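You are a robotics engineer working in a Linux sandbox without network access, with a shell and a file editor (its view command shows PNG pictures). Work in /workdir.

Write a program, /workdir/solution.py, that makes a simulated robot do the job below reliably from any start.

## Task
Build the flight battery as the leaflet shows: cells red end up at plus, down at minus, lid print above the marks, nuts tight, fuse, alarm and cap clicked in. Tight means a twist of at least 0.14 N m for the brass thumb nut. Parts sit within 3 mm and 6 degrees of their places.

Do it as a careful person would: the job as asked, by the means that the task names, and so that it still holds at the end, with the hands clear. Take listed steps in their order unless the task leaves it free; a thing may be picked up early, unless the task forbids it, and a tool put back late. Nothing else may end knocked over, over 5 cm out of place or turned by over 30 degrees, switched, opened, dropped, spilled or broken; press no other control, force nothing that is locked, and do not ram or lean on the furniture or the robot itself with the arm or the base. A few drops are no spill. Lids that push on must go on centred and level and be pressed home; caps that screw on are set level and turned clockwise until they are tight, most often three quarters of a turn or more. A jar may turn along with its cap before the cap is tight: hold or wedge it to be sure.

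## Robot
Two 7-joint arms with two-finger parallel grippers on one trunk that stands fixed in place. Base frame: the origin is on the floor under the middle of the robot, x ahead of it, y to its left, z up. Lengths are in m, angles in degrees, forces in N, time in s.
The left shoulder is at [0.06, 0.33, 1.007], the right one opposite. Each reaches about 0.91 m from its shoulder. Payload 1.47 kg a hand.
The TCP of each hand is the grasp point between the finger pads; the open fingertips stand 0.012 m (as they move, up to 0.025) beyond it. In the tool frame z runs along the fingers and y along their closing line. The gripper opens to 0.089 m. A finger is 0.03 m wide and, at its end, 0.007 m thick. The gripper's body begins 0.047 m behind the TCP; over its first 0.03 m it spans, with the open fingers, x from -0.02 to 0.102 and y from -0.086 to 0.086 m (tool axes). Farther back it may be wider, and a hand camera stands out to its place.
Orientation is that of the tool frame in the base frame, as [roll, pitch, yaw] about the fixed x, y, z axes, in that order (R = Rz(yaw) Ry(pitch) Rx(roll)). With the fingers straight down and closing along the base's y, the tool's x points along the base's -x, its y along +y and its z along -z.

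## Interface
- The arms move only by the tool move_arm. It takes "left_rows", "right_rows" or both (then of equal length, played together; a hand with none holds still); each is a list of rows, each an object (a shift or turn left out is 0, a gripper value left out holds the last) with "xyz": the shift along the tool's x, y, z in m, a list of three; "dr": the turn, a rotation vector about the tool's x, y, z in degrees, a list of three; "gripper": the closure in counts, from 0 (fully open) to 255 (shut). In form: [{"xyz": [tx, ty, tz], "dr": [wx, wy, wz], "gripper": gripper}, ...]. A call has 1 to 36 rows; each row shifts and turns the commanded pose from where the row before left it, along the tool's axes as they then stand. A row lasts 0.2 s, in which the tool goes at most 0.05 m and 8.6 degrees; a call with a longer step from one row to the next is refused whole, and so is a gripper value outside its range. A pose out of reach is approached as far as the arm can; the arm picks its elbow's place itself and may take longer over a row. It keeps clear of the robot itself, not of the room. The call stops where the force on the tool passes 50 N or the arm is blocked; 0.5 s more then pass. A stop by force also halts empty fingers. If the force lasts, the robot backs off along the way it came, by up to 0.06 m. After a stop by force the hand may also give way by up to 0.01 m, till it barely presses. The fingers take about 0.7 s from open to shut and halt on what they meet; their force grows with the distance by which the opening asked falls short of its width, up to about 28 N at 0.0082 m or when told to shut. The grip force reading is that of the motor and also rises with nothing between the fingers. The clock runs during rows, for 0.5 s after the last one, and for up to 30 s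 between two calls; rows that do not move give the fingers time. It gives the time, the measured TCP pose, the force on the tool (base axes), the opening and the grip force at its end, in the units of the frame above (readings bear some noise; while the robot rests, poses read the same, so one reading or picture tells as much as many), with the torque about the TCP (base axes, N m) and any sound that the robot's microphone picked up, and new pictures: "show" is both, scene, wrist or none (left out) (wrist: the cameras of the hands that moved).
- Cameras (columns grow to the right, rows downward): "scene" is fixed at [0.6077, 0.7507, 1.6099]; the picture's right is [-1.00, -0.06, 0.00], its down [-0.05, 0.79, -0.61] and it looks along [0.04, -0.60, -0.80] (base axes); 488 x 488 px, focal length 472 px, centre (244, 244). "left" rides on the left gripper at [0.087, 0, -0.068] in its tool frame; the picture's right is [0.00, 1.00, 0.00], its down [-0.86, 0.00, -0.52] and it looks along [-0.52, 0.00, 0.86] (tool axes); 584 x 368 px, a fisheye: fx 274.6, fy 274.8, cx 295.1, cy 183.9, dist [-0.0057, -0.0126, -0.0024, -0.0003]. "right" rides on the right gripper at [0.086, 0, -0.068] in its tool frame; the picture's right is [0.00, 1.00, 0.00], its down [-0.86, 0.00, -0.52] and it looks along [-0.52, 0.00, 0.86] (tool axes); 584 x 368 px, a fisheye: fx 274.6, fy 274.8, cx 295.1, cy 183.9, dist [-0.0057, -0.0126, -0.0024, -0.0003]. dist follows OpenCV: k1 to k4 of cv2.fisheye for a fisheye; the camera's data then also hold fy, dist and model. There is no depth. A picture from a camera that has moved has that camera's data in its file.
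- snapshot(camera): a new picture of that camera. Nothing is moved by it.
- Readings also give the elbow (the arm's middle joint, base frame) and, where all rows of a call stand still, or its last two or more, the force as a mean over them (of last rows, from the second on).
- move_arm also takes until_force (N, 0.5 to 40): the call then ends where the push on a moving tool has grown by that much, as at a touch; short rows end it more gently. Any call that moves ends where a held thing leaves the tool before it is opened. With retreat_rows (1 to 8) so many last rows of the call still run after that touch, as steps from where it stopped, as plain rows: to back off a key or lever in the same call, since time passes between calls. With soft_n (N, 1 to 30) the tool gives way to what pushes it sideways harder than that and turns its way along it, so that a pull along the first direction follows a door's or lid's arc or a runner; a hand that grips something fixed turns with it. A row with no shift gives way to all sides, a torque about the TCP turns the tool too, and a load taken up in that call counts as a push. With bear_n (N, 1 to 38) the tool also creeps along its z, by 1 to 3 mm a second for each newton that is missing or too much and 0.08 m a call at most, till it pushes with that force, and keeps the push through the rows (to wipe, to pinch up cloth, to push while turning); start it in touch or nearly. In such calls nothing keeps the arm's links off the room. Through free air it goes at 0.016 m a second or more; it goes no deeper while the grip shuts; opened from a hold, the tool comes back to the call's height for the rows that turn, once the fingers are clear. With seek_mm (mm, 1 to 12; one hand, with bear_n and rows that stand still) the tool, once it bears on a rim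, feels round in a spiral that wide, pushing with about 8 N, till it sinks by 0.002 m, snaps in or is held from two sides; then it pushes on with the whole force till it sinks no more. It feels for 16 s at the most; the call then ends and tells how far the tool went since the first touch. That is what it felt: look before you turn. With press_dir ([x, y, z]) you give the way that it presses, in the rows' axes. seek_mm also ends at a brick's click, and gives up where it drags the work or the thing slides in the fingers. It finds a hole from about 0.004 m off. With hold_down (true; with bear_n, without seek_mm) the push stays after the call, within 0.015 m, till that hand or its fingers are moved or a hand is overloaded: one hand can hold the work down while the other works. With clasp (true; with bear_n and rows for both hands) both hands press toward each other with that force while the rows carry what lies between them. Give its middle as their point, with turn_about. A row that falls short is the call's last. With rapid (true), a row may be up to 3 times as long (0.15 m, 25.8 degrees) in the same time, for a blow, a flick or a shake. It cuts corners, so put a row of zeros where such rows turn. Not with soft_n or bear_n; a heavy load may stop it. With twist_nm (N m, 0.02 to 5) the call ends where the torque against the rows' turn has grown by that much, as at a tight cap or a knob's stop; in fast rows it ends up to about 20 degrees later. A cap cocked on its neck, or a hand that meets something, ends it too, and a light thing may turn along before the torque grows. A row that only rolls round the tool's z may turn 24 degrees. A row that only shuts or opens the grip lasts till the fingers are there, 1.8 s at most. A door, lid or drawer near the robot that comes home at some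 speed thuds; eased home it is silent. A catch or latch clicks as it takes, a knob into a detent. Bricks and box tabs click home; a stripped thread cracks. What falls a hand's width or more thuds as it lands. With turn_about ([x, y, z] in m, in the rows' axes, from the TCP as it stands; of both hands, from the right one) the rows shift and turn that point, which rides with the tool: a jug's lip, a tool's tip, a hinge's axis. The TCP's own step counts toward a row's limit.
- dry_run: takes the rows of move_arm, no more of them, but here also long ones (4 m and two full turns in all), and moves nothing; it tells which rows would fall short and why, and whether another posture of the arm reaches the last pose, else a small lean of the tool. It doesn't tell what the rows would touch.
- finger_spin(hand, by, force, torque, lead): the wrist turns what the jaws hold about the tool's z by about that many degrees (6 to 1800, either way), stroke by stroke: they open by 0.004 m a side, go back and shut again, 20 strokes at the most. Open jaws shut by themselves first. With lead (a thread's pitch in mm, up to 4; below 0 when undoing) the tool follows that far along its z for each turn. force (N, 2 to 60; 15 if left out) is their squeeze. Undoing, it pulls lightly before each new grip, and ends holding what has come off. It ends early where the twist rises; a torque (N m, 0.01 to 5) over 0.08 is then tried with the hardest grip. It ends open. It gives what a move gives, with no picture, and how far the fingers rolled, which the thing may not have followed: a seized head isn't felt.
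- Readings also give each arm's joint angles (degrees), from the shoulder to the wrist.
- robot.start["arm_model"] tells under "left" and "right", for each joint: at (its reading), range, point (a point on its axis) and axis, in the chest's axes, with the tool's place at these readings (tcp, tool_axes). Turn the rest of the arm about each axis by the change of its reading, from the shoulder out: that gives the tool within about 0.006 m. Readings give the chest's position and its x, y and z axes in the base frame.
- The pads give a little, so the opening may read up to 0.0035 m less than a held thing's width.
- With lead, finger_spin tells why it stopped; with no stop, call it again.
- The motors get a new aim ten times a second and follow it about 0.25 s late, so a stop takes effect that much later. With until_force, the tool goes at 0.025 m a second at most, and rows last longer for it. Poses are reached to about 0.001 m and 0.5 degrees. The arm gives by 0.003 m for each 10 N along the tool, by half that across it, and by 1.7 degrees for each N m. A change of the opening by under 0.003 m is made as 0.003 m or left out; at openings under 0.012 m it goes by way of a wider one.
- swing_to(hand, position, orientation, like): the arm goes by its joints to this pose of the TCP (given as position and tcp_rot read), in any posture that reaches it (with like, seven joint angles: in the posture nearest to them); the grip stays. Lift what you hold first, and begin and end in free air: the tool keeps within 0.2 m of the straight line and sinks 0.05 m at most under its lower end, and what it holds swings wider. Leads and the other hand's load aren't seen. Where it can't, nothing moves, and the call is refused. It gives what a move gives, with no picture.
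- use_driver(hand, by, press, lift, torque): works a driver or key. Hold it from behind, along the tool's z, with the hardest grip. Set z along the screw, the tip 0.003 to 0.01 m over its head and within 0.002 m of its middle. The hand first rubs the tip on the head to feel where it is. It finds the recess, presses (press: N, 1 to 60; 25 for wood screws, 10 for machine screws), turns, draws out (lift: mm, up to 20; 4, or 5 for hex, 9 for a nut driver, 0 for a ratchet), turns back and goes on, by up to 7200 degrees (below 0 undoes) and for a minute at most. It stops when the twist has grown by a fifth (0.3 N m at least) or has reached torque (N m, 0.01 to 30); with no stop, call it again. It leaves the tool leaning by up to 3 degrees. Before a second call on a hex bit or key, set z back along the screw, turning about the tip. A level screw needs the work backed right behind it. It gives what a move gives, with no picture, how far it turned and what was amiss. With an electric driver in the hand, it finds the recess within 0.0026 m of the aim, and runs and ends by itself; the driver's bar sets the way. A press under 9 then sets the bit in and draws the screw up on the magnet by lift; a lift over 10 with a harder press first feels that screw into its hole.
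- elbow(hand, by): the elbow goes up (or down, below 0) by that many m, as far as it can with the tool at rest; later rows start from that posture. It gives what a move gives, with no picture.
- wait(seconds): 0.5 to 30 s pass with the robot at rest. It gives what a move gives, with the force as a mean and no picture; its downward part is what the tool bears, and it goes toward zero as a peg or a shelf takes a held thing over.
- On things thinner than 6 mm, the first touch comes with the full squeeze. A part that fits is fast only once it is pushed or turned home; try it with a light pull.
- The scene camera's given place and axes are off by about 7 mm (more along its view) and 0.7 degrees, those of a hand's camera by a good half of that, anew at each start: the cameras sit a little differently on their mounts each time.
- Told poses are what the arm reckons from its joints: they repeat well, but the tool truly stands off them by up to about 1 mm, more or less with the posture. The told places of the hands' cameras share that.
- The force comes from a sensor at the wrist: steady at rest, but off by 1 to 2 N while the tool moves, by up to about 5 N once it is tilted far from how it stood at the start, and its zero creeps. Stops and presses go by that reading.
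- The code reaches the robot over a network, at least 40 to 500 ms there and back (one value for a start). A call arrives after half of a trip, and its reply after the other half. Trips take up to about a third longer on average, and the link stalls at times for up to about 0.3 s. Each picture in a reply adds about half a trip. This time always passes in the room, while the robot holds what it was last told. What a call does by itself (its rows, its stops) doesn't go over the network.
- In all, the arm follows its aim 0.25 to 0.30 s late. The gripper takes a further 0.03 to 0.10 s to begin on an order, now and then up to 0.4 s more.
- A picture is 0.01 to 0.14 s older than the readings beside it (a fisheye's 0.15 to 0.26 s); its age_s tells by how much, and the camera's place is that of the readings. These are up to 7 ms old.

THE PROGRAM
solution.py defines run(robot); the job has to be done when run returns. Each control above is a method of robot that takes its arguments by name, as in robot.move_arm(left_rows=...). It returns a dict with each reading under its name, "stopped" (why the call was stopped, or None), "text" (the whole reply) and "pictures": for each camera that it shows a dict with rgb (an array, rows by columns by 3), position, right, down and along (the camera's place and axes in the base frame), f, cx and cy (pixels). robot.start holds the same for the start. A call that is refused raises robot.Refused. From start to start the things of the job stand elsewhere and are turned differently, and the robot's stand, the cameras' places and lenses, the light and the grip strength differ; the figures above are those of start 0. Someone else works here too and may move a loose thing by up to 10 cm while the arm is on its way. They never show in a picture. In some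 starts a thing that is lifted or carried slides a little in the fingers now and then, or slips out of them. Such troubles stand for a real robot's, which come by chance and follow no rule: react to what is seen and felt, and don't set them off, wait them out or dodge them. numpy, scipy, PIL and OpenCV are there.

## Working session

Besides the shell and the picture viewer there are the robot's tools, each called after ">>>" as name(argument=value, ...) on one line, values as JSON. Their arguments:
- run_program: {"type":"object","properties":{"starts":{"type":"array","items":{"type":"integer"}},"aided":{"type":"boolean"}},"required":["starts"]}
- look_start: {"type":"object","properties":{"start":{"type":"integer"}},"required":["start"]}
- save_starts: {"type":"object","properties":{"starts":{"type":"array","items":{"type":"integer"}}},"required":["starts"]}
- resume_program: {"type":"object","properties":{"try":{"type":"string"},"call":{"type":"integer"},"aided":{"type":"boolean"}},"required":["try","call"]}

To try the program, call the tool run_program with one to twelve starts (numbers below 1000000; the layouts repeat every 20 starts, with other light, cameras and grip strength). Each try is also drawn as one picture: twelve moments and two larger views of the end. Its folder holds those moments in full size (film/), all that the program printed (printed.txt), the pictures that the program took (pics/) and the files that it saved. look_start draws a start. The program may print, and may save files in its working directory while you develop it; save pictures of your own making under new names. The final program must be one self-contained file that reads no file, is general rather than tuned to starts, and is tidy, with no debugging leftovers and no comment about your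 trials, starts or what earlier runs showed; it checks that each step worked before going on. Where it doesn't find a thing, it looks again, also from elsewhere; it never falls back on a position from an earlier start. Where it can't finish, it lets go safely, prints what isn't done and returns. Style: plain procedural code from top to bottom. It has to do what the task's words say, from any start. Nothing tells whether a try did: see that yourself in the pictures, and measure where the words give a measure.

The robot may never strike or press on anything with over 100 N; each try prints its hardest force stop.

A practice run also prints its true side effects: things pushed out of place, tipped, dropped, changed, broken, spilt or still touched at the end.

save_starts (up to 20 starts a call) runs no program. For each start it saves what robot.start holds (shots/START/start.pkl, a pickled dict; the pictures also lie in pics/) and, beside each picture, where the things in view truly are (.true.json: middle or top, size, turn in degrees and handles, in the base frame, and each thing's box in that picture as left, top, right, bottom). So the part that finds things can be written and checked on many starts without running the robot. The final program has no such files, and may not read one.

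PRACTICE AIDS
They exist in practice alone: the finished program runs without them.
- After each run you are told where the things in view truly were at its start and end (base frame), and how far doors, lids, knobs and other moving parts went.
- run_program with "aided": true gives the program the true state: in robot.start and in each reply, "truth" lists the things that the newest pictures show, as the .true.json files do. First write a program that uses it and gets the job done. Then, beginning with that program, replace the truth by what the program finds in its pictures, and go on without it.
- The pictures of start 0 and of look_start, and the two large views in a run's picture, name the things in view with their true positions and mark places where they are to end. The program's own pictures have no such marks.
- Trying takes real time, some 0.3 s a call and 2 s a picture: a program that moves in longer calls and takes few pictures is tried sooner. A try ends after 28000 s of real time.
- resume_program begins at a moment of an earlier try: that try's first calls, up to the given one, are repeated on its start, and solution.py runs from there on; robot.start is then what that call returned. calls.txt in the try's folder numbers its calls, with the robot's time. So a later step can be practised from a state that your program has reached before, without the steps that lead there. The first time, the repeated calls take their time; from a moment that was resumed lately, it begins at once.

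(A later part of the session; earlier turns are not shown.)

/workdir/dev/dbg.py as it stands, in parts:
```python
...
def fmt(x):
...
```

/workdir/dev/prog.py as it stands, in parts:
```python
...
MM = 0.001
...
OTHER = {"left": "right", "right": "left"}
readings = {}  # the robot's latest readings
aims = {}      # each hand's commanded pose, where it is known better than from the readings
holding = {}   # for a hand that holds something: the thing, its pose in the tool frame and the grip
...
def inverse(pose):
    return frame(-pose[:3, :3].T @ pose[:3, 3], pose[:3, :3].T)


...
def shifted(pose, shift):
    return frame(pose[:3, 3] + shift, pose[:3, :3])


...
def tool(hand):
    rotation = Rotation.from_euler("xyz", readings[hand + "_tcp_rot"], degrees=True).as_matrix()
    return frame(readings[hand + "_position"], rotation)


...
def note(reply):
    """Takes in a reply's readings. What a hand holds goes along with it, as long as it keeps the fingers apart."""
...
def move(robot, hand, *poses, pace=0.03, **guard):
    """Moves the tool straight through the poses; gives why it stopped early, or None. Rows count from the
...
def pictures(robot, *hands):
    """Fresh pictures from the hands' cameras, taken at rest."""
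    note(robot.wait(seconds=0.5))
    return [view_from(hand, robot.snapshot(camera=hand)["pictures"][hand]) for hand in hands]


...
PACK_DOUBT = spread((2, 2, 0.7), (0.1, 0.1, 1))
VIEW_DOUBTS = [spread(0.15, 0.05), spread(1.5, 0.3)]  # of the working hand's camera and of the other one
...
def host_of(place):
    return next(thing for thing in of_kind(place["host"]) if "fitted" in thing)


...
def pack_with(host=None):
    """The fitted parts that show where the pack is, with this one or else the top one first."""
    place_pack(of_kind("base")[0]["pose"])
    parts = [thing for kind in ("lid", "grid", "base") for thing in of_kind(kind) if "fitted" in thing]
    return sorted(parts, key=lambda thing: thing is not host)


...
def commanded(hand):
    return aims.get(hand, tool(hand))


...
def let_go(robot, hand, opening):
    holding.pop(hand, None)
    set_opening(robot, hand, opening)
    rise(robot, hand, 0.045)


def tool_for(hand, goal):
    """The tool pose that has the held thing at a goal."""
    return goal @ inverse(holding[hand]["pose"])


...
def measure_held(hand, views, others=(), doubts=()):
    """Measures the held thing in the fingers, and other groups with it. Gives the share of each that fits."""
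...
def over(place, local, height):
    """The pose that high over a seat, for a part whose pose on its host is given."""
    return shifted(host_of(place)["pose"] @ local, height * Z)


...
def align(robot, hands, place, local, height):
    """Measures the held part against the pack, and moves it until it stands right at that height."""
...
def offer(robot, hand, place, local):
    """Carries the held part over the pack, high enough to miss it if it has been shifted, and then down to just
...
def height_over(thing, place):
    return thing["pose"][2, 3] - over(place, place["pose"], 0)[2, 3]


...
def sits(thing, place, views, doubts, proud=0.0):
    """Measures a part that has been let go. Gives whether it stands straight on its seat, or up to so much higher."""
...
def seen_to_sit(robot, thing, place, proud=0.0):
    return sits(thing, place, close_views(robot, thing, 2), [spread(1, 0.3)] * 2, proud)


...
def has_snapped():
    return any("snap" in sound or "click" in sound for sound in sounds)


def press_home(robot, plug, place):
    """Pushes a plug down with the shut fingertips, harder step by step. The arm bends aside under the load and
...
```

```bash
cd /workdir/dev; cat src/g_task.py; cat dbg.py
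```

```text
# ---------------------------------------------------------------- the base

def read_marks(base, views):
    """Which wells are marked plus, from -x on, once the base's pose has the marks toward -y. None if unseen."""
    patch = np.moveaxis(np.mgrid[-7:7.1:1, -21:-20, 3:15.1:1], 0, -1).reshape(-1, 3) * MM
    for view, angle in product(views, (0, 180)):
        pose = base["pose"] @ frame(rotation=turn(Z, angle))
        points = carry(pose, patch + np.outer(WELLS, X)[:, None] * MM)
        eye, pixels = view["camera"][:3, 3], pixels_of(view, points)
        if (unit(eye - pose[:3, 3]) @ pose[:3, 1] < -0.35 and in_picture(view, pixels).all()
                and not blocked(eye, points.reshape(-1, 3), all_but(base) + view["hands"]).any()):
            red, green, _ = np.moveaxis(np.log(sample(view["rgb"], pixels) + 8.0), 2, 0)
            mark = green < np.median(green) - 0.2
            if (mark.mean(1) > 0.04).all():
                base["pose"] = pose
                return list(((red - green - np.median(red - green)) * mark).sum(1) / mark.sum(1) > 0.1)
    return None


def find_marks(robot):
    """Looks at the base's long sides in turn until its marks are read, and begins the pack with it."""
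    base, = require(of_kind("base"), "the base is not to be seen")
    spot = carry(base["pose"], 0.01 * Z)
    for side, hand in product(sorted((base["pose"][:3, 1], -base["pose"][:3, 1]), key=lambda side: side[0]), HANDS):
        marks = spot + 0.023 * side + np.outer(WELLS, base["pose"][:3, 0]) * MM
        park(robot, OTHER[hand])
        if take_viewpoint(robot, hand, viewpoints(hand, spot, 0.18, lambda sights: -8 * sights @ unit(side + 0.7 * Z),
                                                  marks, things)):
            views = pictures(robot, hand)
            require(is_there([base], views, PACK_DOUBT, 0.42), "the base is not where it was")
            if plus := read_marks(base, views):
                base["fitted"] = None
                return plus
    raise Setback("the base's marks are not to be seen")


def site_for(base):
    """The best pose for the base, crosswise in front of the robot where both hands reach all of it,
    and the small parts that lie in the way there."""
    small = [thing for thing in things if is_small(thing)]
    places = resting_places(base, [turn(Z, yaw) for yaw in range(50, 131, 10)],
                            list(product(np.arange(0.56, 0.65, 0.015), np.arange(-0.09, 0.091, 0.015))),
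                            0.008, all_but(base, *small))
    best, site = np.inf, (None, [])
    for pose, room in places:
        cost = np.linalg.norm(pose[:2, 3] - (0.585, 0)) + 0.08 * abs(pose[0, 0]) - min(room, 0.04)
        if cost < best:
            rooms = [gap(base["shape"], pose, cloud_of([thing]), 0.05) for thing in small]
            cost += sum(0.06 if room < 0.028 else 0.05 - room for room in rooms)
            if cost < best:
                best, site = cost, (pose, [thing for thing, room in zip(small, rooms) if room < 0.028])
    return site


def bring_base_near(robot):
    base, = require(of_kind("base"), "the base is not to be seen")
    pose, in_the_way = site_for(base)
    require(pose is not None, "there is no room for the base")
    for thing in in_the_way:
        views = inspect(robot, thing)
        transfer(robot, thing, views, plan_transfer(thing, *staging_choices(thing, Z, pose[:3, 3], 0.17)))
    views, goals = inspect(robot, base), np.array([pose, pose @ frame(rotation=turn(Z, 180))])
    transfer(robot, base, views, plan_transfer(base, goals, np.zeros(2)))
    inspect(robot, base)
    return True


# ---------------------------------------------------------------- fitting

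# How high over its seat a part is set right on its way in, in mm; the last is just over the rim that takes it.
STATIONS = {"cell": (76, 17), "grid": (55,), "link": (10,), "panel": (54,), "lid": (30,), "nut": (18,),
            "fuse": (13,), "alarm": (11,), "cap": (12,)}
# How high over its seat a part stays until it is spun or pressed home.
PROUD = {"nut": 4 * MM, "fuse": 3 * MM, "alarm": 2 * MM, "cap": 2 * MM}
PITCH = 0.8 * MM
TIGHT = 0.2  # N m


def seat(kind, host, x, y, z, inverted=False):
    return {"kind": kind, "host": host, "pose": frame(np.array([x, y, z]) * MM, turn(Y, 180 * inverted))}


def seats_of(plus):
    """The parts' places in the leaflet's order, each on the part that takes it."""
    return [*[seat("cell", "base", x, 0, 6 if up else 76, not up) for x, up in zip(WELLS, plus)],
            seat("grid", "base", 0, 0, 71), *[seat("link", "grid", x, 0, 5) for x in WINDOWS],
            *[seat("panel", "base", 0, y, 7) for y in (-16.2, 16.2)], seat("lid", "base", 0, 0, 96),
            *[seat("nut", "lid", x, 0, 12) for x in (-STUD, STUD)],
            *[seat(plug, "lid", x, 0, 20) for plug, x in SOCKETS.items()]]


def over(place, local, height):
    """The pose that high over a seat, for a part whose pose on its host is given."""
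    return shifted(host_of(place)["pose"] @ local, height * Z)


def side_step(place):
    """Where a long part is held while it is set right, so that it does not hide the pack from its hand's camera."""
    across = host_of(place)["pose"][:3, 1]
    if place["kind"] == "panel":
        return across * place["pose"][1, 3]
    return across * np.sign(across[0]) * 0.04 * (place["kind"] in ("grid", "lid"))


def watch(robot, hand, place, local):
    """Brings the other hand's camera to where it sees the held part and its seat from the side."""
    thing, other = holding[hand]["thing"], OTHER[hand]
    height = STATIONS[thing["kind"]][-1] * MM
    lowest = carry(over(place, local, height), thing["shape"]["skin"])
    marks = lowest[lowest[:, 2] < lowest[:, 2].min() + 0.012]
    marks = marks[::max(len(marks) // 30, 1)]
    spot, stand = marks.mean(0) + 0.01 * Z, tool_for(hand, over(place, local, height))
    working = [{**hand_thing(hand), "pose": shifted(stand, shift)} for shift in (side_step(place), 0 * Z, -height * Z)]
    own = unit(((stand @ CAMERA)[:3, 3] - spot) * (1, 1, 0))

    def wish(sights):
        return 3 * np.abs(sights[:, 2] - 0.5) + 5 * (unit(sights * (1, 1, 0)) @ own) ** 2

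    return take_viewpoint(robot, other, viewpoints(other, spot, 0.15 + 0.3 * thing["shape"]["radius"], wish, marks,
                                                   all_but(thing) + working[:1], working))


def follow_studs(views):
    """Moves the pack by what the tips of its studs show, in pictures that have just been measured."""
    before = of_kind("base")[0]["pose"]
    studs, views = new_thing("studs", before), [{**view, "camera": view["refined"]} for view in views]
    (good, count), = measure([[studs]], views, [spread((0.7, 0.7, 0.1), 0.03)], [spread(0.02, 0.01)] * len(views), (3, 2, 2))
    for thing in things:
        if "fitted" in thing and good > 0.4 * count:
            thing["pose"] = studs["pose"] @ inverse(before) @ thing["pose"]


def misfit(thing, goal):
    """How far aside of a goal the worst corner of a thing is."""
    corners = thing["shape"]["corners"]
    return np.linalg.norm((carry(thing["pose"], corners) - carry(goal, corners))[:, :2], axis=1).max()


def align(robot, hands, place, local, height):
    """Measures the held part against the pack, and moves it until it stands right at that height."""
    hand, kind = hands[0], place["kind"]
    thing, grip = holding[hand]["thing"], holding[hand]["grip"]
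    for again in range(4):
        goal = shifted(over(place, local, height), side_step(place))
        if again and misfit(thing, goal) < 1.5 * MM:
            break
        require(not move(robot, hand, tool_for(hand, goal), pace=8 * MM), "the hand met something")
        views = pictures(robot, *hands)
        shares = measure_held(hand, views, [pack_with(host_of(place))], [PACK_DOUBT])
        require(shares[0] > 0.3, f"the {kind} is not to be seen in the fingers")
        require(shares[1] > 0.4, "the pack is not where it was")
        if kind in ("grid", "lid", "nut"):
            follow_studs(views)
        require(hand_room(grip["width"] + 2 * MM, tool_for(hand, over(place, local, 0)), cloud_of(all_but(thing))) > -MM,
                f"the {kind} has slid too far in the fingers")


def offer(robot, hand, place, local):
    """Carries the held part over the pack, high enough to miss it if it has been shifted, and then down to just
    over its seat. Gives the hands whose cameras watch it."""
    thing, heights = holding[hand]["thing"], np.array(STATIONS[place["kind"]]) * MM
    for again in (False, True):
        goal = shifted(over(place, local, heights[0]), side_step(place))
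        extra = max(0.14 - height_of(thing["shape"], goal), 0.02)
        require(any(travel(robot, hand, raised(hand, tool_for(hand, goal), height)) for height in (extra, extra + 0.03, 0.015)),
                "there is no clear way to the pack")
        if again or is_there(pack_with(), pictures(robot, hand), PACK_DOUBT):
            break
        find_pack(look_over_table(robot, 0))
    hands = (hand, OTHER[hand]) if watch(robot, hand, place, local) else (hand,)
    align(robot, hands, place, local, heights[0] + 0.012)
    if len(heights) > 1:
        move(robot, hand, tool_for(hand, over(place, local, heights[0])), pace=5 * MM)
        require(not move(robot, hand, tool_for(hand, over(place, local, heights[1])), pace=4 * MM, until_force=5),
                f"the {place['kind']} met something on its way in")
    return hands


def height_over(thing, place):
    return thing["pose"][2, 3] - over(place, place["pose"], 0)[2, 3]


def lower_in(robot, hands, place, local):
    """Lowers the held part into its place, trying a little aside where it meets a rim."""
    hand, height, rest = hands[0], STATIONS[place["kind"]][-1] * MM, PROUD.get(place["kind"], 0)
    for attempt in range(14):
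        if attempt % 2 == 0:
            align(robot, hands, place, local, height)
        aside = turn(Z, 137 * attempt) @ X * 0.45 * MM * np.sqrt(max(attempt - 1, 0) / 2)
        stand = shifted(tool_for(hand, over(place, local, height)), aside)
        move(robot, hand, stand, pace=8 * MM)
        move(robot, hand, shifted(stand, (rest - height - 3 * MM) * Z), pace=max(MM, height / 33), until_force=4)
        if height_over(holding[hand]["thing"], place) < rest + 2.3 * MM:
            return
        move(robot, hand, stand, pace=4 * MM)
    raise Setback(f"the {place['kind']} does not go in")


def sits(thing, place, views, doubts, proud=0.0):
    """Measures a part that has been let go. Gives whether it stands straight on its seat, or up to so much higher."""
    height = np.clip(height_over(thing, place), 0, proud)
    pack, middle = pack_with(host_of(place)), frame(thing["shape"]["middle"])
    thing["pose"] = over(place, place["pose"], height)
    (good, count), _ = measure([[thing], pack], views, [spread(1.5, 2), PACK_DOUBT], doubts[:len(views)], WIDE_REACHES)
    error = twist_between(over(place, place["pose"], 0) @ middle, thing["pose"] @ middle)
    return (good > 0.4 * count and np.linalg.norm(error[:2]) < 2.5 * MM and np.linalg.norm(error[3:]) < 6 * DEGREE
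            and -2.5 * MM < height_over(thing, place) < proud + 2.3 * MM)


def seen_to_sit(robot, thing, place, proud=0.0):
    return sits(thing, place, close_views(robot, thing, 2), [spread(1, 0.3)] * 2, proud)


# ---------------------------------------------------------------- making fast

def stand_over(robot, thing, place, height, opening):
    """Brings the handier arm upright over a part that stands in its place. Gives that hand, and the tool pose
    that has the fingertips so high over the part's lower end."""
    along = host_of(place)["pose"][:3, 0]
    heading, spot = np.degrees(np.arctan2(along[1], along[0])), thing["pose"][:3, 3] + (height + 0.07) * Z
    poses = [frame(spot, pointing(heading + angle, 0)) for angle in (0, 180)]
    options = [(strain(angles) + 3 * stretch(hand, pose), hand, pose) for hand, pose in product(HANDS, poses)
               if (angles := posture(hand, pose)) is not None]
    for _, hand, pose in sorted(options, key=lambda option: option[0]):
        park(robot, OTHER[hand])
        set_opening(robot, hand, 0.06)
        if travel(robot, hand, pose):
            proud = np.clip(height_over(thing, place), 0, PROUD[thing["kind"]])
            require(sits(thing, place, pictures(robot, hand), VIEW_DOUBTS, PROUD[thing["kind"]]),
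                    f"the {thing['kind']} is not in its place")
            set_opening(robot, hand, opening)
            stand = frame(over(place, place["pose"], proud + height + tip_at(opening))[:3, 3], pose[:3, :3])
            move(robot, hand, shifted(stand, 0.02 * Z), pace=0.01)
            return hand, stand
    raise Setback("there is no clear way to the pack")


def spin(robot, nut, place, degrees):
    """Spins a nut on its stud by so much at the most. Gives whether it came tight."""
    hand, stand = stand_over(robot, nut, place, 6 * MM, 0.036)
    reached, tight = feel_way(robot, hand, stand) < 2 * MM, False
    aims.pop(hand, None)
    while reached and degrees > 100 and not tight:
        reply = note(robot.finger_spin(hand=hand, by=min(degrees, 1080), force=15, torque=TIGHT, lead=PITCH / MM))
        degrees -= min(degrees, 1080)
        tight = "rose to the torque" in (reply["stopped"] or "")
    let_go(robot, hand, 0.036)
    require(reached, "the fingers do not get round the nut")
    return tight


def run_down(robot, nut, place):
    """Spins a nut nearly down to the lid, as one tight nut alone would lever the lid's other end up.
    Gives whether it went down."""
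    for _ in range(3):
        if height_over(nut, place) > 1.8 * MM:
            spin(robot, nut, place, 360 * (min(height_over(nut, place), PROUD["nut"]) - 0.8 * MM) / PITCH)
            nut["pose"] = over(place, place["pose"], 1.5 * MM)
            require(seen_to_sit(robot, nut, place, PROUD["nut"]), "the nut is not on its stud")
    return height_over(nut, place) < 2.5 * MM


def tighten_nuts(robot):
    one, other = of_kind("nut")
    for nut in (one, other, one):
        require(spin(robot, nut, nut["fitted"], 2160), "a nut does not come tight")
    return all(seen_to_sit(robot, nut, nut["fitted"]) for nut in (one, other))


def has_snapped():
    return any("snap" in sound or "click" in sound for sound in sounds)


def press_home(robot, plug, place):
    """Pushes a plug down with the shut fingertips, harder step by step. The arm bends aside under the load and
    would tip the pack, so each step makes up for that. Gives whether the plug snapped in."""
    hand, stand = stand_over(robot, plug, place, plug["shape"]["edges"][0][:, 2].max(), 0)
    move(robot, hand, shifted(stand, 3 * MM * Z), pace=3 * MM, until_force=5)
    start = aim = commanded(hand)
    unloaded = np.array(note(robot.wait(seconds=0.5))[hand + "_contact_force"])
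    for _ in range(30):
        force, height = readings[hand + "_contact_force"] - unloaded, tool(hand)[2, 3]
        if has_snapped() or force[2] > 36 or height < stand[2, 3] - 7 * MM:
            break
        wanted = frame((*(stand[:2, 3] + 0.1 * MM * force[:2]), height - 1.2 * MM), stand[:3, :3])
        aims[hand], aim = aim, aim @ inverse(tool(hand)) @ wanted
        move(robot, hand, aim)
    aims[hand] = aim
    move(robot, hand, start, pace=4 * MM)
    rise(robot, hand, 0.04)
    return has_snapped()


def make_fast(robot, thing, place):
    """Spins or presses home what needs it, and takes the part into the pack."""
    kind = thing["kind"]
    if kind == "nut":
        thing["placed"] = run_down(robot, thing, place)
        require(thing["placed"], "the nut does not take the thread")
    elif kind in SOCKETS:
        thing["placed"] = press_home(robot, thing, place)
        require(thing["placed"], f"the {kind} does not click in")
        thing["pose"] = over(place, place["pose"], 0)
        require(seen_to_sit(robot, thing, place), f"the {kind} does not sit in its place")
    thing["fitted"] = place
    return True


# ---------------------------------------------------------------- the job

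def insert(robot, plan, place, local):
    """Fits the held part and looks whether it sits."""
    hand, kind = plan["hand"], place["kind"]
    thing, hands = holding[hand]["thing"], offer(robot, hand, place, local)
    lower_in(robot, hands, place, local)
    let_go(robot, hand, plan["release"])
    require(sits(thing, place, pictures(robot, *hands), VIEW_DOUBTS, PROUD.get(kind, 0)),
            f"the {kind} does not sit in its place")


def advance(robot, place):
    """Takes the handiest loose part for a seat and fits it, or sets it where a better grip can be had.
    Gives whether the seat is filled."""
    kind, up, host = place["kind"], place["pose"][2, :3], host_of(place)["pose"]
    loose = require([thing for thing in of_kind(kind) if "fitted" not in thing], f"no loose {kind} is to be seen")
    thing = min(loose, key=lambda thing: angle_between(thing["pose"][2, :3], up) / 100 + middle_of(thing)[0]
                + 0.1 * thing.get("tries", 0) - 9 * over_pack(middle_of(thing)))
    thing["tries"], thing["up"], before = thing.get("tries", 0) + 1, up, thing["pose"]
    if thing.pop("placed", True) and sameness(kind, before, host @ place["pose"]) < 0.012:
        if seen_to_sit(robot, thing, place, PROUD.get(kind, 0)):
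            return make_fast(robot, thing, place)
        thing["pose"] = before
    views, goals = inspect(robot, thing), host @ place["pose"] @ symmetries(kind)
    way_in = side_step(place) + (STATIONS[kind][0] + 25) * MM * Z
    if plan := plan_transfer(thing, goals, np.zeros(len(goals)), way_in):
        pick(robot, thing, plan, views)
        insert(robot, plan, place, inverse(host) @ plan["goal"])
        return make_fast(robot, thing, place)
    transfer(robot, thing, views, plan_staging(thing, up, goals, way_in))
    thing["tries"] -= 2
    return False


def free_hands(robot):
    """Sets down what is held and withdraws both arms."""
    for hand in HANDS:
        if hand in holding:
            put_away(robot, hand)
    for hand in HANDS:
        if not is_parked(hand):
            travel(robot, hand, raised(hand, tool(hand), 0.05), False)
    for hand in HANDS * 2:
        park(robot, hand)


def persist(robot, step, *arguments):
    """Repeats a step until it gives its result. After a setback the hands are freed and the table is looked
    over again, each time from a little elsewhere."""
    trouble = None
    shunned.clear()
    for attempt in range(10):
        try:
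            if trouble:
                free_hands(robot)
                take_stock(robot, 0.035 * (attempt % 3 - 1))
                trouble = None
            if result := step(robot, *arguments):
                return result
        except (Setback, robot.Refused) as setback:
            trouble = setback
    raise Setback(trouble or "it does not get any further")


def get_bearings(robot):
    """Finds how the cameras sit, and then what lies on the table."""
    free_hands(robot)
    for hand in HANDS:
        require(hand in mounts or calibrate_camera(robot, hand), f"the {hand} camera does not show its fingers")
    for aside in (0, 0.035, -0.035):
        if any(len(of_kind(kind)) < count for kind, count in STOCK.items()):
            take_stock(robot, aside)
    return True


def build(robot, seats):
    last_nut = [place for place in seats if place["kind"] == "nut"][-1]
    for place in seats:
        if not any(thing.get("fitted") is place for thing in things):
            persist(robot, advance, place)
            if place is last_nut:
                persist(robot, tighten_nuts)


def run(robot):
    note(robot.start)
    try:
        persist(robot, get_bearings)
        persist(robot, bring_base_near)
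        build(robot, seats_of(persist(robot, find_marks)))
    except Setback as setback:
        fitted = [thing["kind"] for thing in pack_parts()]
        missing = [f"{count - fitted.count(kind)} {kind}" for kind, count in STOCK.items()
                   if kind not in BOARDS and fitted.count(kind) < count]
        print(f"Not done: {setback}. Still to fit: {', '.join(missing)}.")
    for _ in range(2):
        try:
            return free_hands(robot)
        except Setback:
            for hand in list(holding):
                feel_way(robot, hand, shifted(tool(hand), -0.2 * Z), 3)
                let_go(robot, hand, min(readings[hand + "_gripper_width"] + 0.012, OPEN))
# development wrapper: tracing, saved pictures with the model's state, checkpoints for resume_program
import os; os.environ['OMP_NUM_THREADS']=os.environ['OPENBLAS_NUM_THREADS']='1'
import sys,pickle,time,shutil,traceback,json,resource
import numpy as np, cv2
cv2.setNumThreads(1)
import prog as P
np.set_printoptions(precision=2,suppress=True,linewidth=200)
G={'calls':0,'depth':0,'view':0,'meas':0,'seats':None}
def log(*a):
    G['f'].write('%4d %4.0f '%(G['calls'],P.readings.get('time',0))+' '*G['depth']+' '.join(str(x) for x in a)+'\n'); G['f'].flush()
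def fmt(x):
    if isinstance(x,dict):
        if 'shape' in x and 'pose' in x:
            R=x['pose'][:3,:3]; return '%s%s up%s yaw%.1f'%(x['kind'],np.round(P.middle_of(x)*1000,1),np.round(R[2],2),np.degrees(np.arctan2(R[1,0],R[0,0])))+(' m%.2f f%.2f'%(x['match'],x['fit']) if 'match' in x else '')
        if 'grip' in x: g=x['grip']; return 'plan(%s c%.1f %s place lean %d open %d/%d)'%(x['hand'],x['cost'],'XYZ'[g['axis'].argmax()],P.angle_between(-(x['goal']@g['pose'])[:3,2],P.Z),x['opening']*1000,x['release']*1000)
        if 'host' in x: return 'seat(%s %s)'%(x['kind'],np.round(x['pose'][:3,3]*1000))
        return '{}'
    if isinstance(x,np.ndarray):
        if x.shape==(4,4): return 'P%s z%s x%s'%(np.round(x[:3,3]*1000,1),np.round(x[:3,2],2),np.round(x[:3,0],2))
        return str(x.tolist() if x.size<7 and x.dtype==int else np.round(x,4).tolist()) if x.size<7 else 'arr'
    if isinstance(x,(list,tuple)): return '['+','.join(fmt(y) for y in x[:7])+']'
    if isinstance(x,(float,np.floating)): return '%.4f'%x
    if isinstance(x,(str,bool,int,np.bool_)) or x is None: return str(x)
    return ''
class Robot:
    def __init__(s,r): s.r=r; s.Refused=r.Refused; s.start=r.start
    def __getattr__(s,n):
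        def call(**kw):
            G['calls']+=1
            try: r=getattr(s.r,n)(**kw)
            except s.r.Refused as e:
                G['calls']-=1; log('REFUSED',n,str(e)[:30],P.joints(kw['hand']).round() if 'like' in kw else '',np.round(kw.get('like',0))); raise
            if n=='swing_to': open('swings.txt','a').write('%s %s %s %s\n'%(kw['hand'] in P.holding,P.joints(kw['hand']).round(),np.round(kw['like']),np.round(r[kw['hand']+'_joint angles'])))
            if n!='snapshot':
                h=kw.get('hand') or ('left' if 'left_rows' in kw else 'right')
                extra=[l for l in r['text'].split('\n') if l and not l.startswith(('left_','right_','chest','time')) and 'joints allow' not in l]
                if r['stopped'] or extra or abs(r[h+'_contact_force'][2])>5 or 'until_force' in kw or 'bear_n' in kw or n=='finger_spin' or 'gripper' in (kw.get(h+'_rows') or [{}])[0]:
                    log('.',n,h,np.round(np.array(r[h+'_position'])*1000,1),'F',r[h+'_contact_force'],'T',r[h+'_wrist_torque'],'w%.1f'%(r[h+'_gripper_width']*1000),(r['stopped'] or '').replace('the force on the tool changed by as much as was asked; the commanded pose now lies on the row\'s line, as far along as the tool got','TOUCH'),' | '.join(extra).replace(r['stopped'] or '@','')[:500])
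            return r
        return call
def strip(t): return {k:v for k,v in t.items() if k!='shape'}
def trace(name,enter=True):
    f=getattr(P,name)
    def g(*a,**k):
        s='%s(%s)'%(name,' '.join(x for x in (fmt(x) for x in a) if x and x not in('{}',) and not x.startswith('[{}')))
        if name in CHECK: checkpoint(name,a)
        if enter: log('>',s)
        G['depth']+=1; t0=time.process_time()
        try: r=f(*a,**k)
        except P.Setback as e:
            if not hasattr(e,'seen'): e.seen=1; log('SETBACK',name,e)
            raise
        finally: G['depth']-=1
        log('<',name if enter else s,'=',fmt(r),'%.0fs'%(time.process_time()-t0) if time.process_time()-t0>2 else '')
        return r
    setattr(P,name,g)
CHECK=('advance','free_hands','insert','bring_base_near','find_marks','tighten_nuts','make_fast')
def checkpoint(name,a):
    shapes=[t.pop('shape') for t in P.things]
    try: pickle.dump({'things':P.things,'holding':P.holding,'mounts':P.mounts,'whites':P.whites,'readings':P.readings,'aims':P.aims,'sounds':P.sounds,'seats':G['seats'],'name':name,'args':a[1:]},open('state%04d.pkl'%G['calls'],'wb'))
    finally:
        for t,s in zip(P.things,shapes): t['shape']=s
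def restore(path):
    s=pickle.load(open(path,'rb'))
    P.things[:]=s['things']
    for t in P.things: t['shape']=P.shape_of(t['kind'])
    for k in('holding','mounts','whites','readings','aims'): getattr(P,k).clear(); getattr(P,k).update(s.get(k,{}))
    G['seats']=s['seats']; return s
def patch():
    pictures,measure,build=P.pictures,P.measure,P.build
    def pics(robot,*hands):
        views=pictures(robot,*hands)
        for v in views:
            G['view']+=1; v['id']=G['view']
            pickle.dump({**{k:x for k,x in v.items() if k not in('rgb','hands')},'png':cv2.imencode('.png',v['rgb'])[1],'hands':[(h['pose'],P.readings[n+'_gripper_width']) for h,n in zip(v['hands'],(v['hand'],P.OTHER[v['hand']]))],'things':[(t['kind'],t['pose']) for t in P.things]},open('view%03d.pkl'%v['id'],'wb'))
        log('views',[(v['id'],v['hand'][0]) for v in views]); return views
    def meas(groups,views,*a,**k):
        caller=sys._getframe(1).f_code.co_name
        if caller in('sharpened',): return measure(groups,views,*a,**k)
        targets=[g[0] for g in groups]
        before=[t['pose'] for t in targets]; r=measure(groups,views,*a,**k); G['meas']+=1
        pickle.dump({'views':[v['id'] for v in views],'targets':[(t['kind'],b,t['pose']) for t,b in zip(targets,before)],'things':[(t['kind'],t['pose']) for t in P.all_but(*targets)],'args':a,'refined':[v['refined'] for v in views],'riders':[[t['kind'] for t in g[1:]] for g in groups]},open('meas%03d.pkl'%G['meas'],'wb'))
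        log('measure#%d'%G['meas'],caller,'; '.join('%s %d/%d d%s r%s'%(t['kind'],*f,(P.middle_of(t)-P.carry(b,t['shape']['middle']))*1000,np.degrees(P.turn_vector(t['pose'][:3,:3]@b[:3,:3].T)).round(1)) for t,b,f in zip(targets,before,r)))
        return r
    def bld(robot,seats): G['seats']=seats; return build(robot,seats)
    P.pictures,P.measure,P.build=pics,meas,bld
    for n in open('/workdir/dev/trace.txt').read().split():
        if hasattr(P,n.lstrip('-')): trace(n.lstrip('-'),not n.startswith('-'))
    travel=P.travel
    def trav(robot,hand,goal,*a):
        r=travel(robot,hand,goal,*a)
        if not r: log('travel FAILED',hand,fmt(goal))
        return r
    P.travel=trav
def run(robot,hook=None):
    G['f']=open('log.txt','w'); shutil.copy('/workdir/dev/prog.py','prog_used.py'); patch(); r=Robot(robot); t0=time.time()
    try:
        if hook: hook(r)
        else: P.run(r)
    except SystemExit: log('exit')
    except Exception: log(traceback.format_exc()); print(traceback.format_exc()[-600:])
    log('END real %.0f cpu %.0f mem %d'%(time.time()-t0,time.process_time(),resource.getrusage(resource.RUSAGE_SELF).ru_maxrss/1000))
def resume(path,fix=None):
    def hook(r):
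        s=restore(path); G['calls']=int(path[-8:-4]); P.note({k:v for k,v in r.start.items() if k!='arm_model'})
        if fix and fix(r,s): return
        if s['name'] in('bring_base_near','find_marks'):
            if s['name']=='bring_base_near': P.persist(r,P.bring_base_near)
            G['seats']=P.seats_of(P.persist(r,P.find_marks))
        elif s['name']=='insert':
            t=P.holding[s['args'][0]['hand']]['thing']; P.insert(r,*s['args']); P.make_fast(r,t,s['args'][1])
        elif s['name']=='free_hands': P.free_hands(r); P.take_stock(r,0)
        elif s['name']=='tighten_nuts': P.persist(r,P.tighten_nuts)
        P.build(r,G['seats']); P.free_hands(r)
    return hook
```

```bash
cd /workdir/dev; cat x2.py trace.txt c.sh sb.sh b.sh; ls ../runs; cat ../runs/023*/log.txt | cut -c1-420 | tail -50
```

```text
import dbg, prog as P, numpy as np
from prog import *
log=dbg.log
def fix(robot,s):
    plan,place,local=s['args']; hand=plan['hand']; other=OTHER[hand]; thing=holding[hand]['thing']
    hands=P.offer(robot,hand,place,local)
    def state(tag):
        host=host_of(place)['pose']
        log('RESULT',tag,'h %.1f'%(height_over(thing,place)*1000),(inverse(host)@thing['pose'])[:2,3]*1000-place['pose'][:2,3]*1000,readings[hand+'_contact_force'])
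    def look():
        P.measure_held(hand,P.pictures(robot,*hands),[pack_with(host_of(place))],[PACK_DOUBT]); state('seen')
    rng=np.random.default_rng(1)
    for trial,(force,wide) in enumerate(((6,2),(8,1),(8,3),(5,1.5),(10,2))):
        P.align(robot,hands,place,local,0.013)
        stand=tool_for(hand,over(place,local,0.010)); move(robot,hand,stand,pace=4*MM)
        move(robot,hand,shifted(stand,-0.008*Z),pace=0.5*MM,until_force=2); state('touch')
        aims.pop(hand,None)
        r=note(robot.move_arm(**{hand+'_rows':[{}]*3},bear_n=force,seek_mm=wide,press_dir=(-tool(hand)[2,:3]).round(3).tolist()))
        log(r['text'].split('\n')[-1][:300]); state('seek %s %s'%(force,wide)); look()
        move(robot,hand,shifted(tool(hand),0.012*Z),pace=1*MM); state('out')
    return True
calibrate_camera take_stock -search inspect pick set_down insert advance free_hands put_away bring_base_near find_marks -plan_transfer -plan_staging -site_for watch align offer lower_in -misfit -height_over -follow_slide -sits let_go tighten_nuts spin make_fast press_home find_pack
#!/bin/bash
# c.sh RUN_START from_call to_call width : condensed log between calls
f=$(ls -d ../runs/${1/_/*start})/log.txt
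awk -v a=$2 -v b=$3 '$1+0>=a && $1+0<=b' $f > /tmp/cut.txt
./brief.sh /tmp/cut.txt 1 99999 ${4:-170} | grep -v "follow_slide\|< misfit\|is_there\|take_stock\|free_hands\|make_fast\|< put_away" | sed -E 's/stopped in row [0-9]+ \([a-z]+ hand\)://; s/^ *([0-9]+) [0-9]+ /\1 /; s/plan_transfer/pt/; s/< sits\(.*\) = /sits /; s/measure#/m/'
#!/bin/bash
# sb.sh RUN : setbacks per start
for d in ../runs/$1*; do echo "== ${d##*/} $(tail -1 $d/log.txt | sed -E 's/ +/ /g') refused $(grep -c REFUSED $d/log.txt)"; grep "SETBACK\|Traceback" $d/log.txt | sed -E 's/^ *([0-9]+) +[0-9]+ +SETBACK /\1 /' | awk '{k=$0; sub(/^[0-9]+ /,"",k); if(k==p){n++} else {if(p!="")printf "%s%s; ",f,(n>1?" x" n:""); f=$0;n=1;p=k}} END{printf "%s%s\n",f,(n>1?" x" n:"")}'; done
#!/bin/bash
# b.sh RUN pattern_from width : condensed log from the first match on
f=$(ls -d ../runs/${1/_/*start})/log.txt
n=$(grep -n -m1 -- "${2:-.}" $f | cut -d: -f1)
./brief.sh $f ${n:-1} 99999 ${3:-200} | grep -v "^ *[0-9]* [0-9]* \. \(left\|right\) .* w[0-9.]* $" | grep -v "follow_slide\|< misfit\|< seat_error\|look_at_seat = None\|measure#[0-9]* pick\|> press_home\|< press_home" | sed -E 's/stopped in row [0-9]+ \([a-z]+ hand\)://; s/^ *([0-9]+) [0-9]+ /\1 /'
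002_start1
003_start0
004_start0
005_start0
005_start20
005_start40
006_start20
007_start100
007_start101
007_start102
007_start103
007_start104
007_start105
007_start106
007_start107
007_start108
007_start109
008_start110
008_start111
008_start112
008_start113
008_start114
008_start115
008_start116
008_start117
008_start118
008_start119
009_start0
010_start0
011_start0
012_start0
013_start0
014_start0
015_start0
016_start0
017_start0
018_start0
019_start10
019_start15
019_start2
019_start9
020_start201
020_start203
020_start205
020_start207
020_start212
020_start218
021_start221
021_start225
021_start227
021_start229
021_start232
021_start238
022_start225
023_start225
1009 1792 . wait right [564.5  22.9 882.7] F [1.1, 0.6, 5.6] T [-0.1, -0.3, 0.07] w29.2  
1011 1793 views [(10, 'r'), (11, 'l')]
1011 1793 measure#7 measure_held fuse 223/283 d[ 0.21  0.   -0.17] r[ 0.   1.2 -0.4]; lid 566/688 d[ 0.05  0.15 -0.82] r[-0.  -0.   0.1]
1011 1793 RESULT seen h 4.1 [-0.43 -0.01] [1.1, 0.6, 5.6]
1012 1798 RESULT out h 10.1 [ 0.61 -1.71] [-0.4, 0.6, -0.7]
1012 1798 > align([right,left] seat(fuse [-41.   0.  20.]) P[-41.1  -0.   20. ] z[0. 0. 1.] x[-1. -0. -0.] 0.0130)
1016 1800  views [(12, 'r'), (13, 'l')]
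1016 1800  measure#8 measure_held fuse 253/323 d[ 0.12 -0.1   0.15] r[ 0.  -0.8 -0.3]; lid 563/733 d[-0.14  0.09 -0.89] r[-0.  -0.  -0.1]
1016 1800  < misfit(fuse[587.7  22.1 874.7] up[-0.   -0.01  1.  ] yaw89.2 m0.74 f0.88 P[588.2  22.3 868.1] z[-0.  0.  1.] x[ 0.02  1.   -0.  ]) = 0.0007 
1016 1800 < align = None 
1018 1801 . move_arm right [564.2  22.3 886.4] F [-0.8, 0.5, -0.4] T [-0.04, -0.1, -0.01] w29.2 stopped in row 7 (right hand): TOUCH 
1018 1803 RESULT touch h 8.0 [ 0.45 -0.05] [-0.8, 0.5, -0.4]
1019 1803 . move_arm right [565.6  20.3 883.4] F [-3.1, -1.7, 8.3] T [-0.16, -0.18, -0.35] w29.2  the right tool went since the first touch: [0.0007, -0.0034, -0.0012]
1019 1820 chest axes: [[1.0, 0.0, 0.0003], [0.0, 1.0, 0.0001], [-0.0003, -0.0001, 1.0]]
1019 1820 RESULT seek 8 3 h 5.3 [1.75 1.7 ] [-3.1, -1.7, 8.3]
1020 1820 . wait right [565.6  20.4 883.4] F [-3.2, -1.6, 8.2] T [-0.18, -0.2, -0.34] w29.2  
1022 1822 views [(14, 'r'), (15, 'l')]
1022 1822 measure#9 measure_held fuse 225/289 d[-0.31 -0.1   0.34] r[ 0.1  0.4 -0.3]; lid 537/684 d[ 0.92 -1.45 -0.33] r[-0.   0.  -0.9]
1022 1822 RESULT seen h 5.1 [ 0.1  -0.27] [-3.2, -1.6, 8.2]
1023 1825 RESULT out h 9.9 [ 0.64 -0.81] [-0.2, 0.6, -1.2]
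1023 1825 > align([right,left] seat(fuse [-41.   0.  20.]) P[-41.1  -0.   20. ] z[0. 0. 1.] x[-1. -0. -0.] 0.0130)
1027 1827  views [(16, 'r'), (17, 'l')]
1027 1827  measure#10 measure_held fuse 237/322 d[-0.1  -0.01 -0.18] r[ 0.1 -0.5 -0.3]; lid 571/720 d[-1.4   0.28 -1.02] r[-0.  -0.  -0.1]
1027 1827  < misfit(fuse[589.6  20.9 875.4] up[-0.   -0.01  1.  ] yaw87.8 m0.74 f0.88 P[588.3  21.  868. ] z[-0.  0.  1.] x[ 0.04  1.   -0.  ]) = 0.0014 
1027 1827 < align = None 
1029 1829 . move_arm right [564.7  22.2 886.3] F [-1.1, 0.4, -0.6] T [-0.05, -0.14, 0.0] w29.2 stopped in row 8 (right hand): TOUCH 
1029 1831 RESULT touch h 8.1 [-0.38 -0.21] [-1.1, 0.4, -0.6]
1030 1831 . move_arm right [564.4  22.1 884. ] F [-0.1, 1.1, 4.3] T [-0.03, -0.19, -0.13] w29.2  the right tool went since the first touch: [-0.0002, -0.0007, -0.002]
1030 1848 chest axes: [[1.0, 0.0, 0.0001], [0.0, 1.0, 0.0], [-0.0001, 0.0, 1.0]]
1030 1848 RESULT seek 5 1.5 h 6.2 [-1.08 -0.12] [-0.1, 1.1, 4.3]
1033 1849 views [(18, 'r'), (19, 'l')]
1033 1849 measure#11 measure_held fuse 232/307 d[ 0.17 -0.09  0.13] r[ 0.1  0.3 -0.3]; lid 546/692 d[ 0.24  0.5  -0.72] r[-0. -0. -0.]
1033 1849 RESULT seen h 6.1 [-0.61 -0.3 ] [-0.2, 1.0, 4.1]
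1034 1853 RESULT out h 14.1 [0.99 0.23] [0.1, 0.4, -0.4]
1034 1853 > align([right,left] seat(fuse [-41.   0.  20.]) P[-41.1  -0.   20. ] z[0. 0. 1.] x[-1. -0. -0.] 0.0130)
1038 1855  views [(20, 'r'), (21, 'l')]
1038 1855  measure#12 measure_held fuse 250/323 d[ 0.11 -0.17  0.  ] r[-0.  -0.8 -0.6]; lid 564/727 d[-0.29 -0.06 -1.  ] r[-0. -0. -0.]
1038 1855  < misfit(fuse[588.1  21.1 874.7] up[-0.   -0.02  1.  ] yaw87.6 m0.74 f0.88 P[588.4  21.3 868. ] z[-0.  0.  1.] x[ 0.04  1.   -0.  ]) = 0.0006 
1038 1855 < align = None 
1040 1856 . move_arm right [565.   22.1 886.7] F [0.0, 0.3, -0.3] T [-0.04, -0.1, 0.02] w29.2 stopped in row 8 (right hand): TOUCH 
1040 1858 RESULT touch h 8.4 [0.04 0.1 ] [0.0, 0.3, -0.3]
1041 1858 . move_arm right [565.   23.2 881.6] F [-3.3, -0.8, 7.9] T [-0.13, -0.19, 0.1] w29.2  the right tool went since the first touch: [0.0003, 0.0004, -0.0042]
1041 1876 chest axes: [[1.0, 0.0, 0.0002], [0.0, 1.0, 0.0], [-0.0002, 0.0, 1.0]]
1041 1876 RESULT seek 10 2 h 3.9 [-0.82  0.62] [-3.3, -0.8, 7.9]
1042 1876 . wait right [565.1  23.3 881.6] F [-2.9, -0.6, 7.8] T [-0.11, -0.18, 0.09] w29.2  
1044 1877 views [(22, 'r'), (23, 'l')]
1044 1877 measure#13 measure_held fuse 217/274 d[ 0.09 -0.09 -0.18] r[ 0.3 -0.  -0.3]; lid 547/688 d[ 0.86  0.7  -0.91] r[-0.  -0.  -0.3]
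1044 1877 RESULT seen h 3.7 [-0.34 -0.24] [-2.9, -0.6, 7.8]
1045 1880 RESULT out h 10.0 [1.38 0.14] [0.0, 0.5, -0.9]
1045 1880 END real 212 cpu 8 mem 135
```

```bash
cd /workdir/dev; cat > x3.py <<'EOF'
import dbg, prog as P, numpy as np
from prog import *
log=dbg.log
def fix(robot,s):
    plan,place,local=s['args']; hand=plan['hand']; other=OTHER[hand]; thing=holding[hand]['thing']
    log('tool',dbg.fmt(tool(hand)))
    hands=P.offer(robot,hand,place,local)
    log('tool',dbg.fmt(tool(hand)))
    def state(tag):
        host=host_of(place)['pose']
        log('RESULT',tag,'h %.1f'%(height_over(thing,place)*1000),(inverse(host)@thing['pose'])[:2,3]*1000-place['pose'][:2,3]*1000,np.array(readings[hand+'_contact_force'])-zero)
    def look():
        P.measure_held(hand,P.pictures(robot,*hands),[pack_with(host_of(place))],[PACK_DOUBT]); state('seen')
    for trial,(aside,limit) in enumerate(((2.0,10),(0,10),(0,10),(0,22))):
        P.align(robot,hands,place,local,0.013)
        stand=shifted(tool_for(hand,over(place,local,0.0095)),host_of(place)['pose'][:3,1]*aside*MM); move(robot,hand,stand,pace=4*MM)
        zero=np.array(note(robot.wait(seconds=0.5))[hand+'_contact_force'])
        aim=commanded(hand); k=0
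        while k<22:
            k+=1; aims[hand]=aim; aim=shifted(aim,-MM*Z); move(robot,hand,aim); state('down %d'%k)
            if readings[hand+'_contact_force'][2]-zero[2]>limit or has_snapped(): break
        look()
        if trial==3:
            P.let_go(robot,hand,plan['release']); 
            log('RESULT sits',P.sits(thing,place,P.pictures(robot,*hands),VIEW_DOUBTS,0.006),height_over(thing,place))
            log('RESULT press',P.press_home(robot,thing,place))
            thing['pose']=over(place,place['pose'],0); log('RESULT seen',P.seen_to_sit(robot,thing,place),height_over(thing,place))
            break
        for k in range(k+1):
            aims[hand]=aim; aim=shifted(aim,MM*Z); move(robot,hand,aim); state('up %d'%k)
    return True
EOF
cat ../solution.py; sed -i 's/x2/x3/g' ../solution.py; cat ../solution.py
```

```text
import sys; sys.path.insert(0,'/workdir/dev')
import dbg, x2
def run(robot): dbg.run(robot,dbg.resume('/workdir/runs/021_start225/state0980.pkl',x2.fix))
import sys; sys.path.insert(0,'/workdir/dev')
import dbg, x3
def run(robot): dbg.run(robot,dbg.resume('/workdir/runs/021_start225/state0980.pkl',x3.fix))
```

>>> resume_program(try="021_start225", call=980)

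```text
start 225: the program ran to its end; ended at 1880 s after 160 calls; force stops 0; side effects: none; picture: runs/024_start225/film.png
truly, at the start (base frame, m): pack base middle [0.673, 0.017, 0.8], turned -33.0 degrees; blue cell middle [0.614, 0.387, 0.783], turned 55.0 degrees; blue cell middle [0.629, 0.284, 0.783], turned -79.0 degrees; blue cell middle [0.693, 0.296, 0.783], turned -79.0 degrees; blue cell middle [0.682, 0.355, 0.783], turned -79.0 degrees; blue cell middle [0.575, 0.129, 0.775], turned 134.0 degrees; blue cell middle [0.704, 0.237, 0.783], turned -79.0 degrees; side panel middle [0.782, 0.313, 0.793], turned -79.0 degrees; side panel middle [0.851, 0.327, 0.793], turned -79.0 degrees; cell grid middle [0.77, -0.272, 0.76], turned -98.0 degrees; copper link middle [0.513, -0.081, 0.748], turned 110.0 degrees; copper link middle [0.524, -0.311, 0.748], turned -90.0 degrees; copper link middle [0.628, -0.303, 0.756], turned -137.0 degrees; pack lid middle [0.902, -0.258, 0.756], turned 171.0 degrees; brass thumb nut middle [0.528, -0.235, 0.747], turned -144.0 degrees; brass thumb nut middle [0.596, -0.354, 0.755], turned -27.0 degrees
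truly, at the end (base frame, m): pack base middle [0.588, -0.019, 0.8], turned -91.0 degrees; side panel middle [0.572, -0.018, 0.791], turned 89.0 degrees; cell grid middle [0.588, -0.019, 0.823], turned -91.0 degrees; pack lid middle [0.588, -0.018, 0.846], turned -91.0 degrees; brass thumb nut middle [0.587, -0.108, 0.855], turned -91.0 degrees; brass thumb nut middle [0.589, 0.07, 0.855], turned 174.0 degrees; blade fuse middle [0.588, 0.023, 0.862], turned 89.0 degrees; voltage alarm middle [0.661, -0.121, 0.752], turned 177.0 degrees; dust cap middle [0.708, -0.219, 0.754], turned 66.0 degrees; cell rack middle [0.712, 0.17, 0.755], turned -102.0 degrees; fittings board middle [0.721, -0.266, 0.748], turned -98.0 degrees
```

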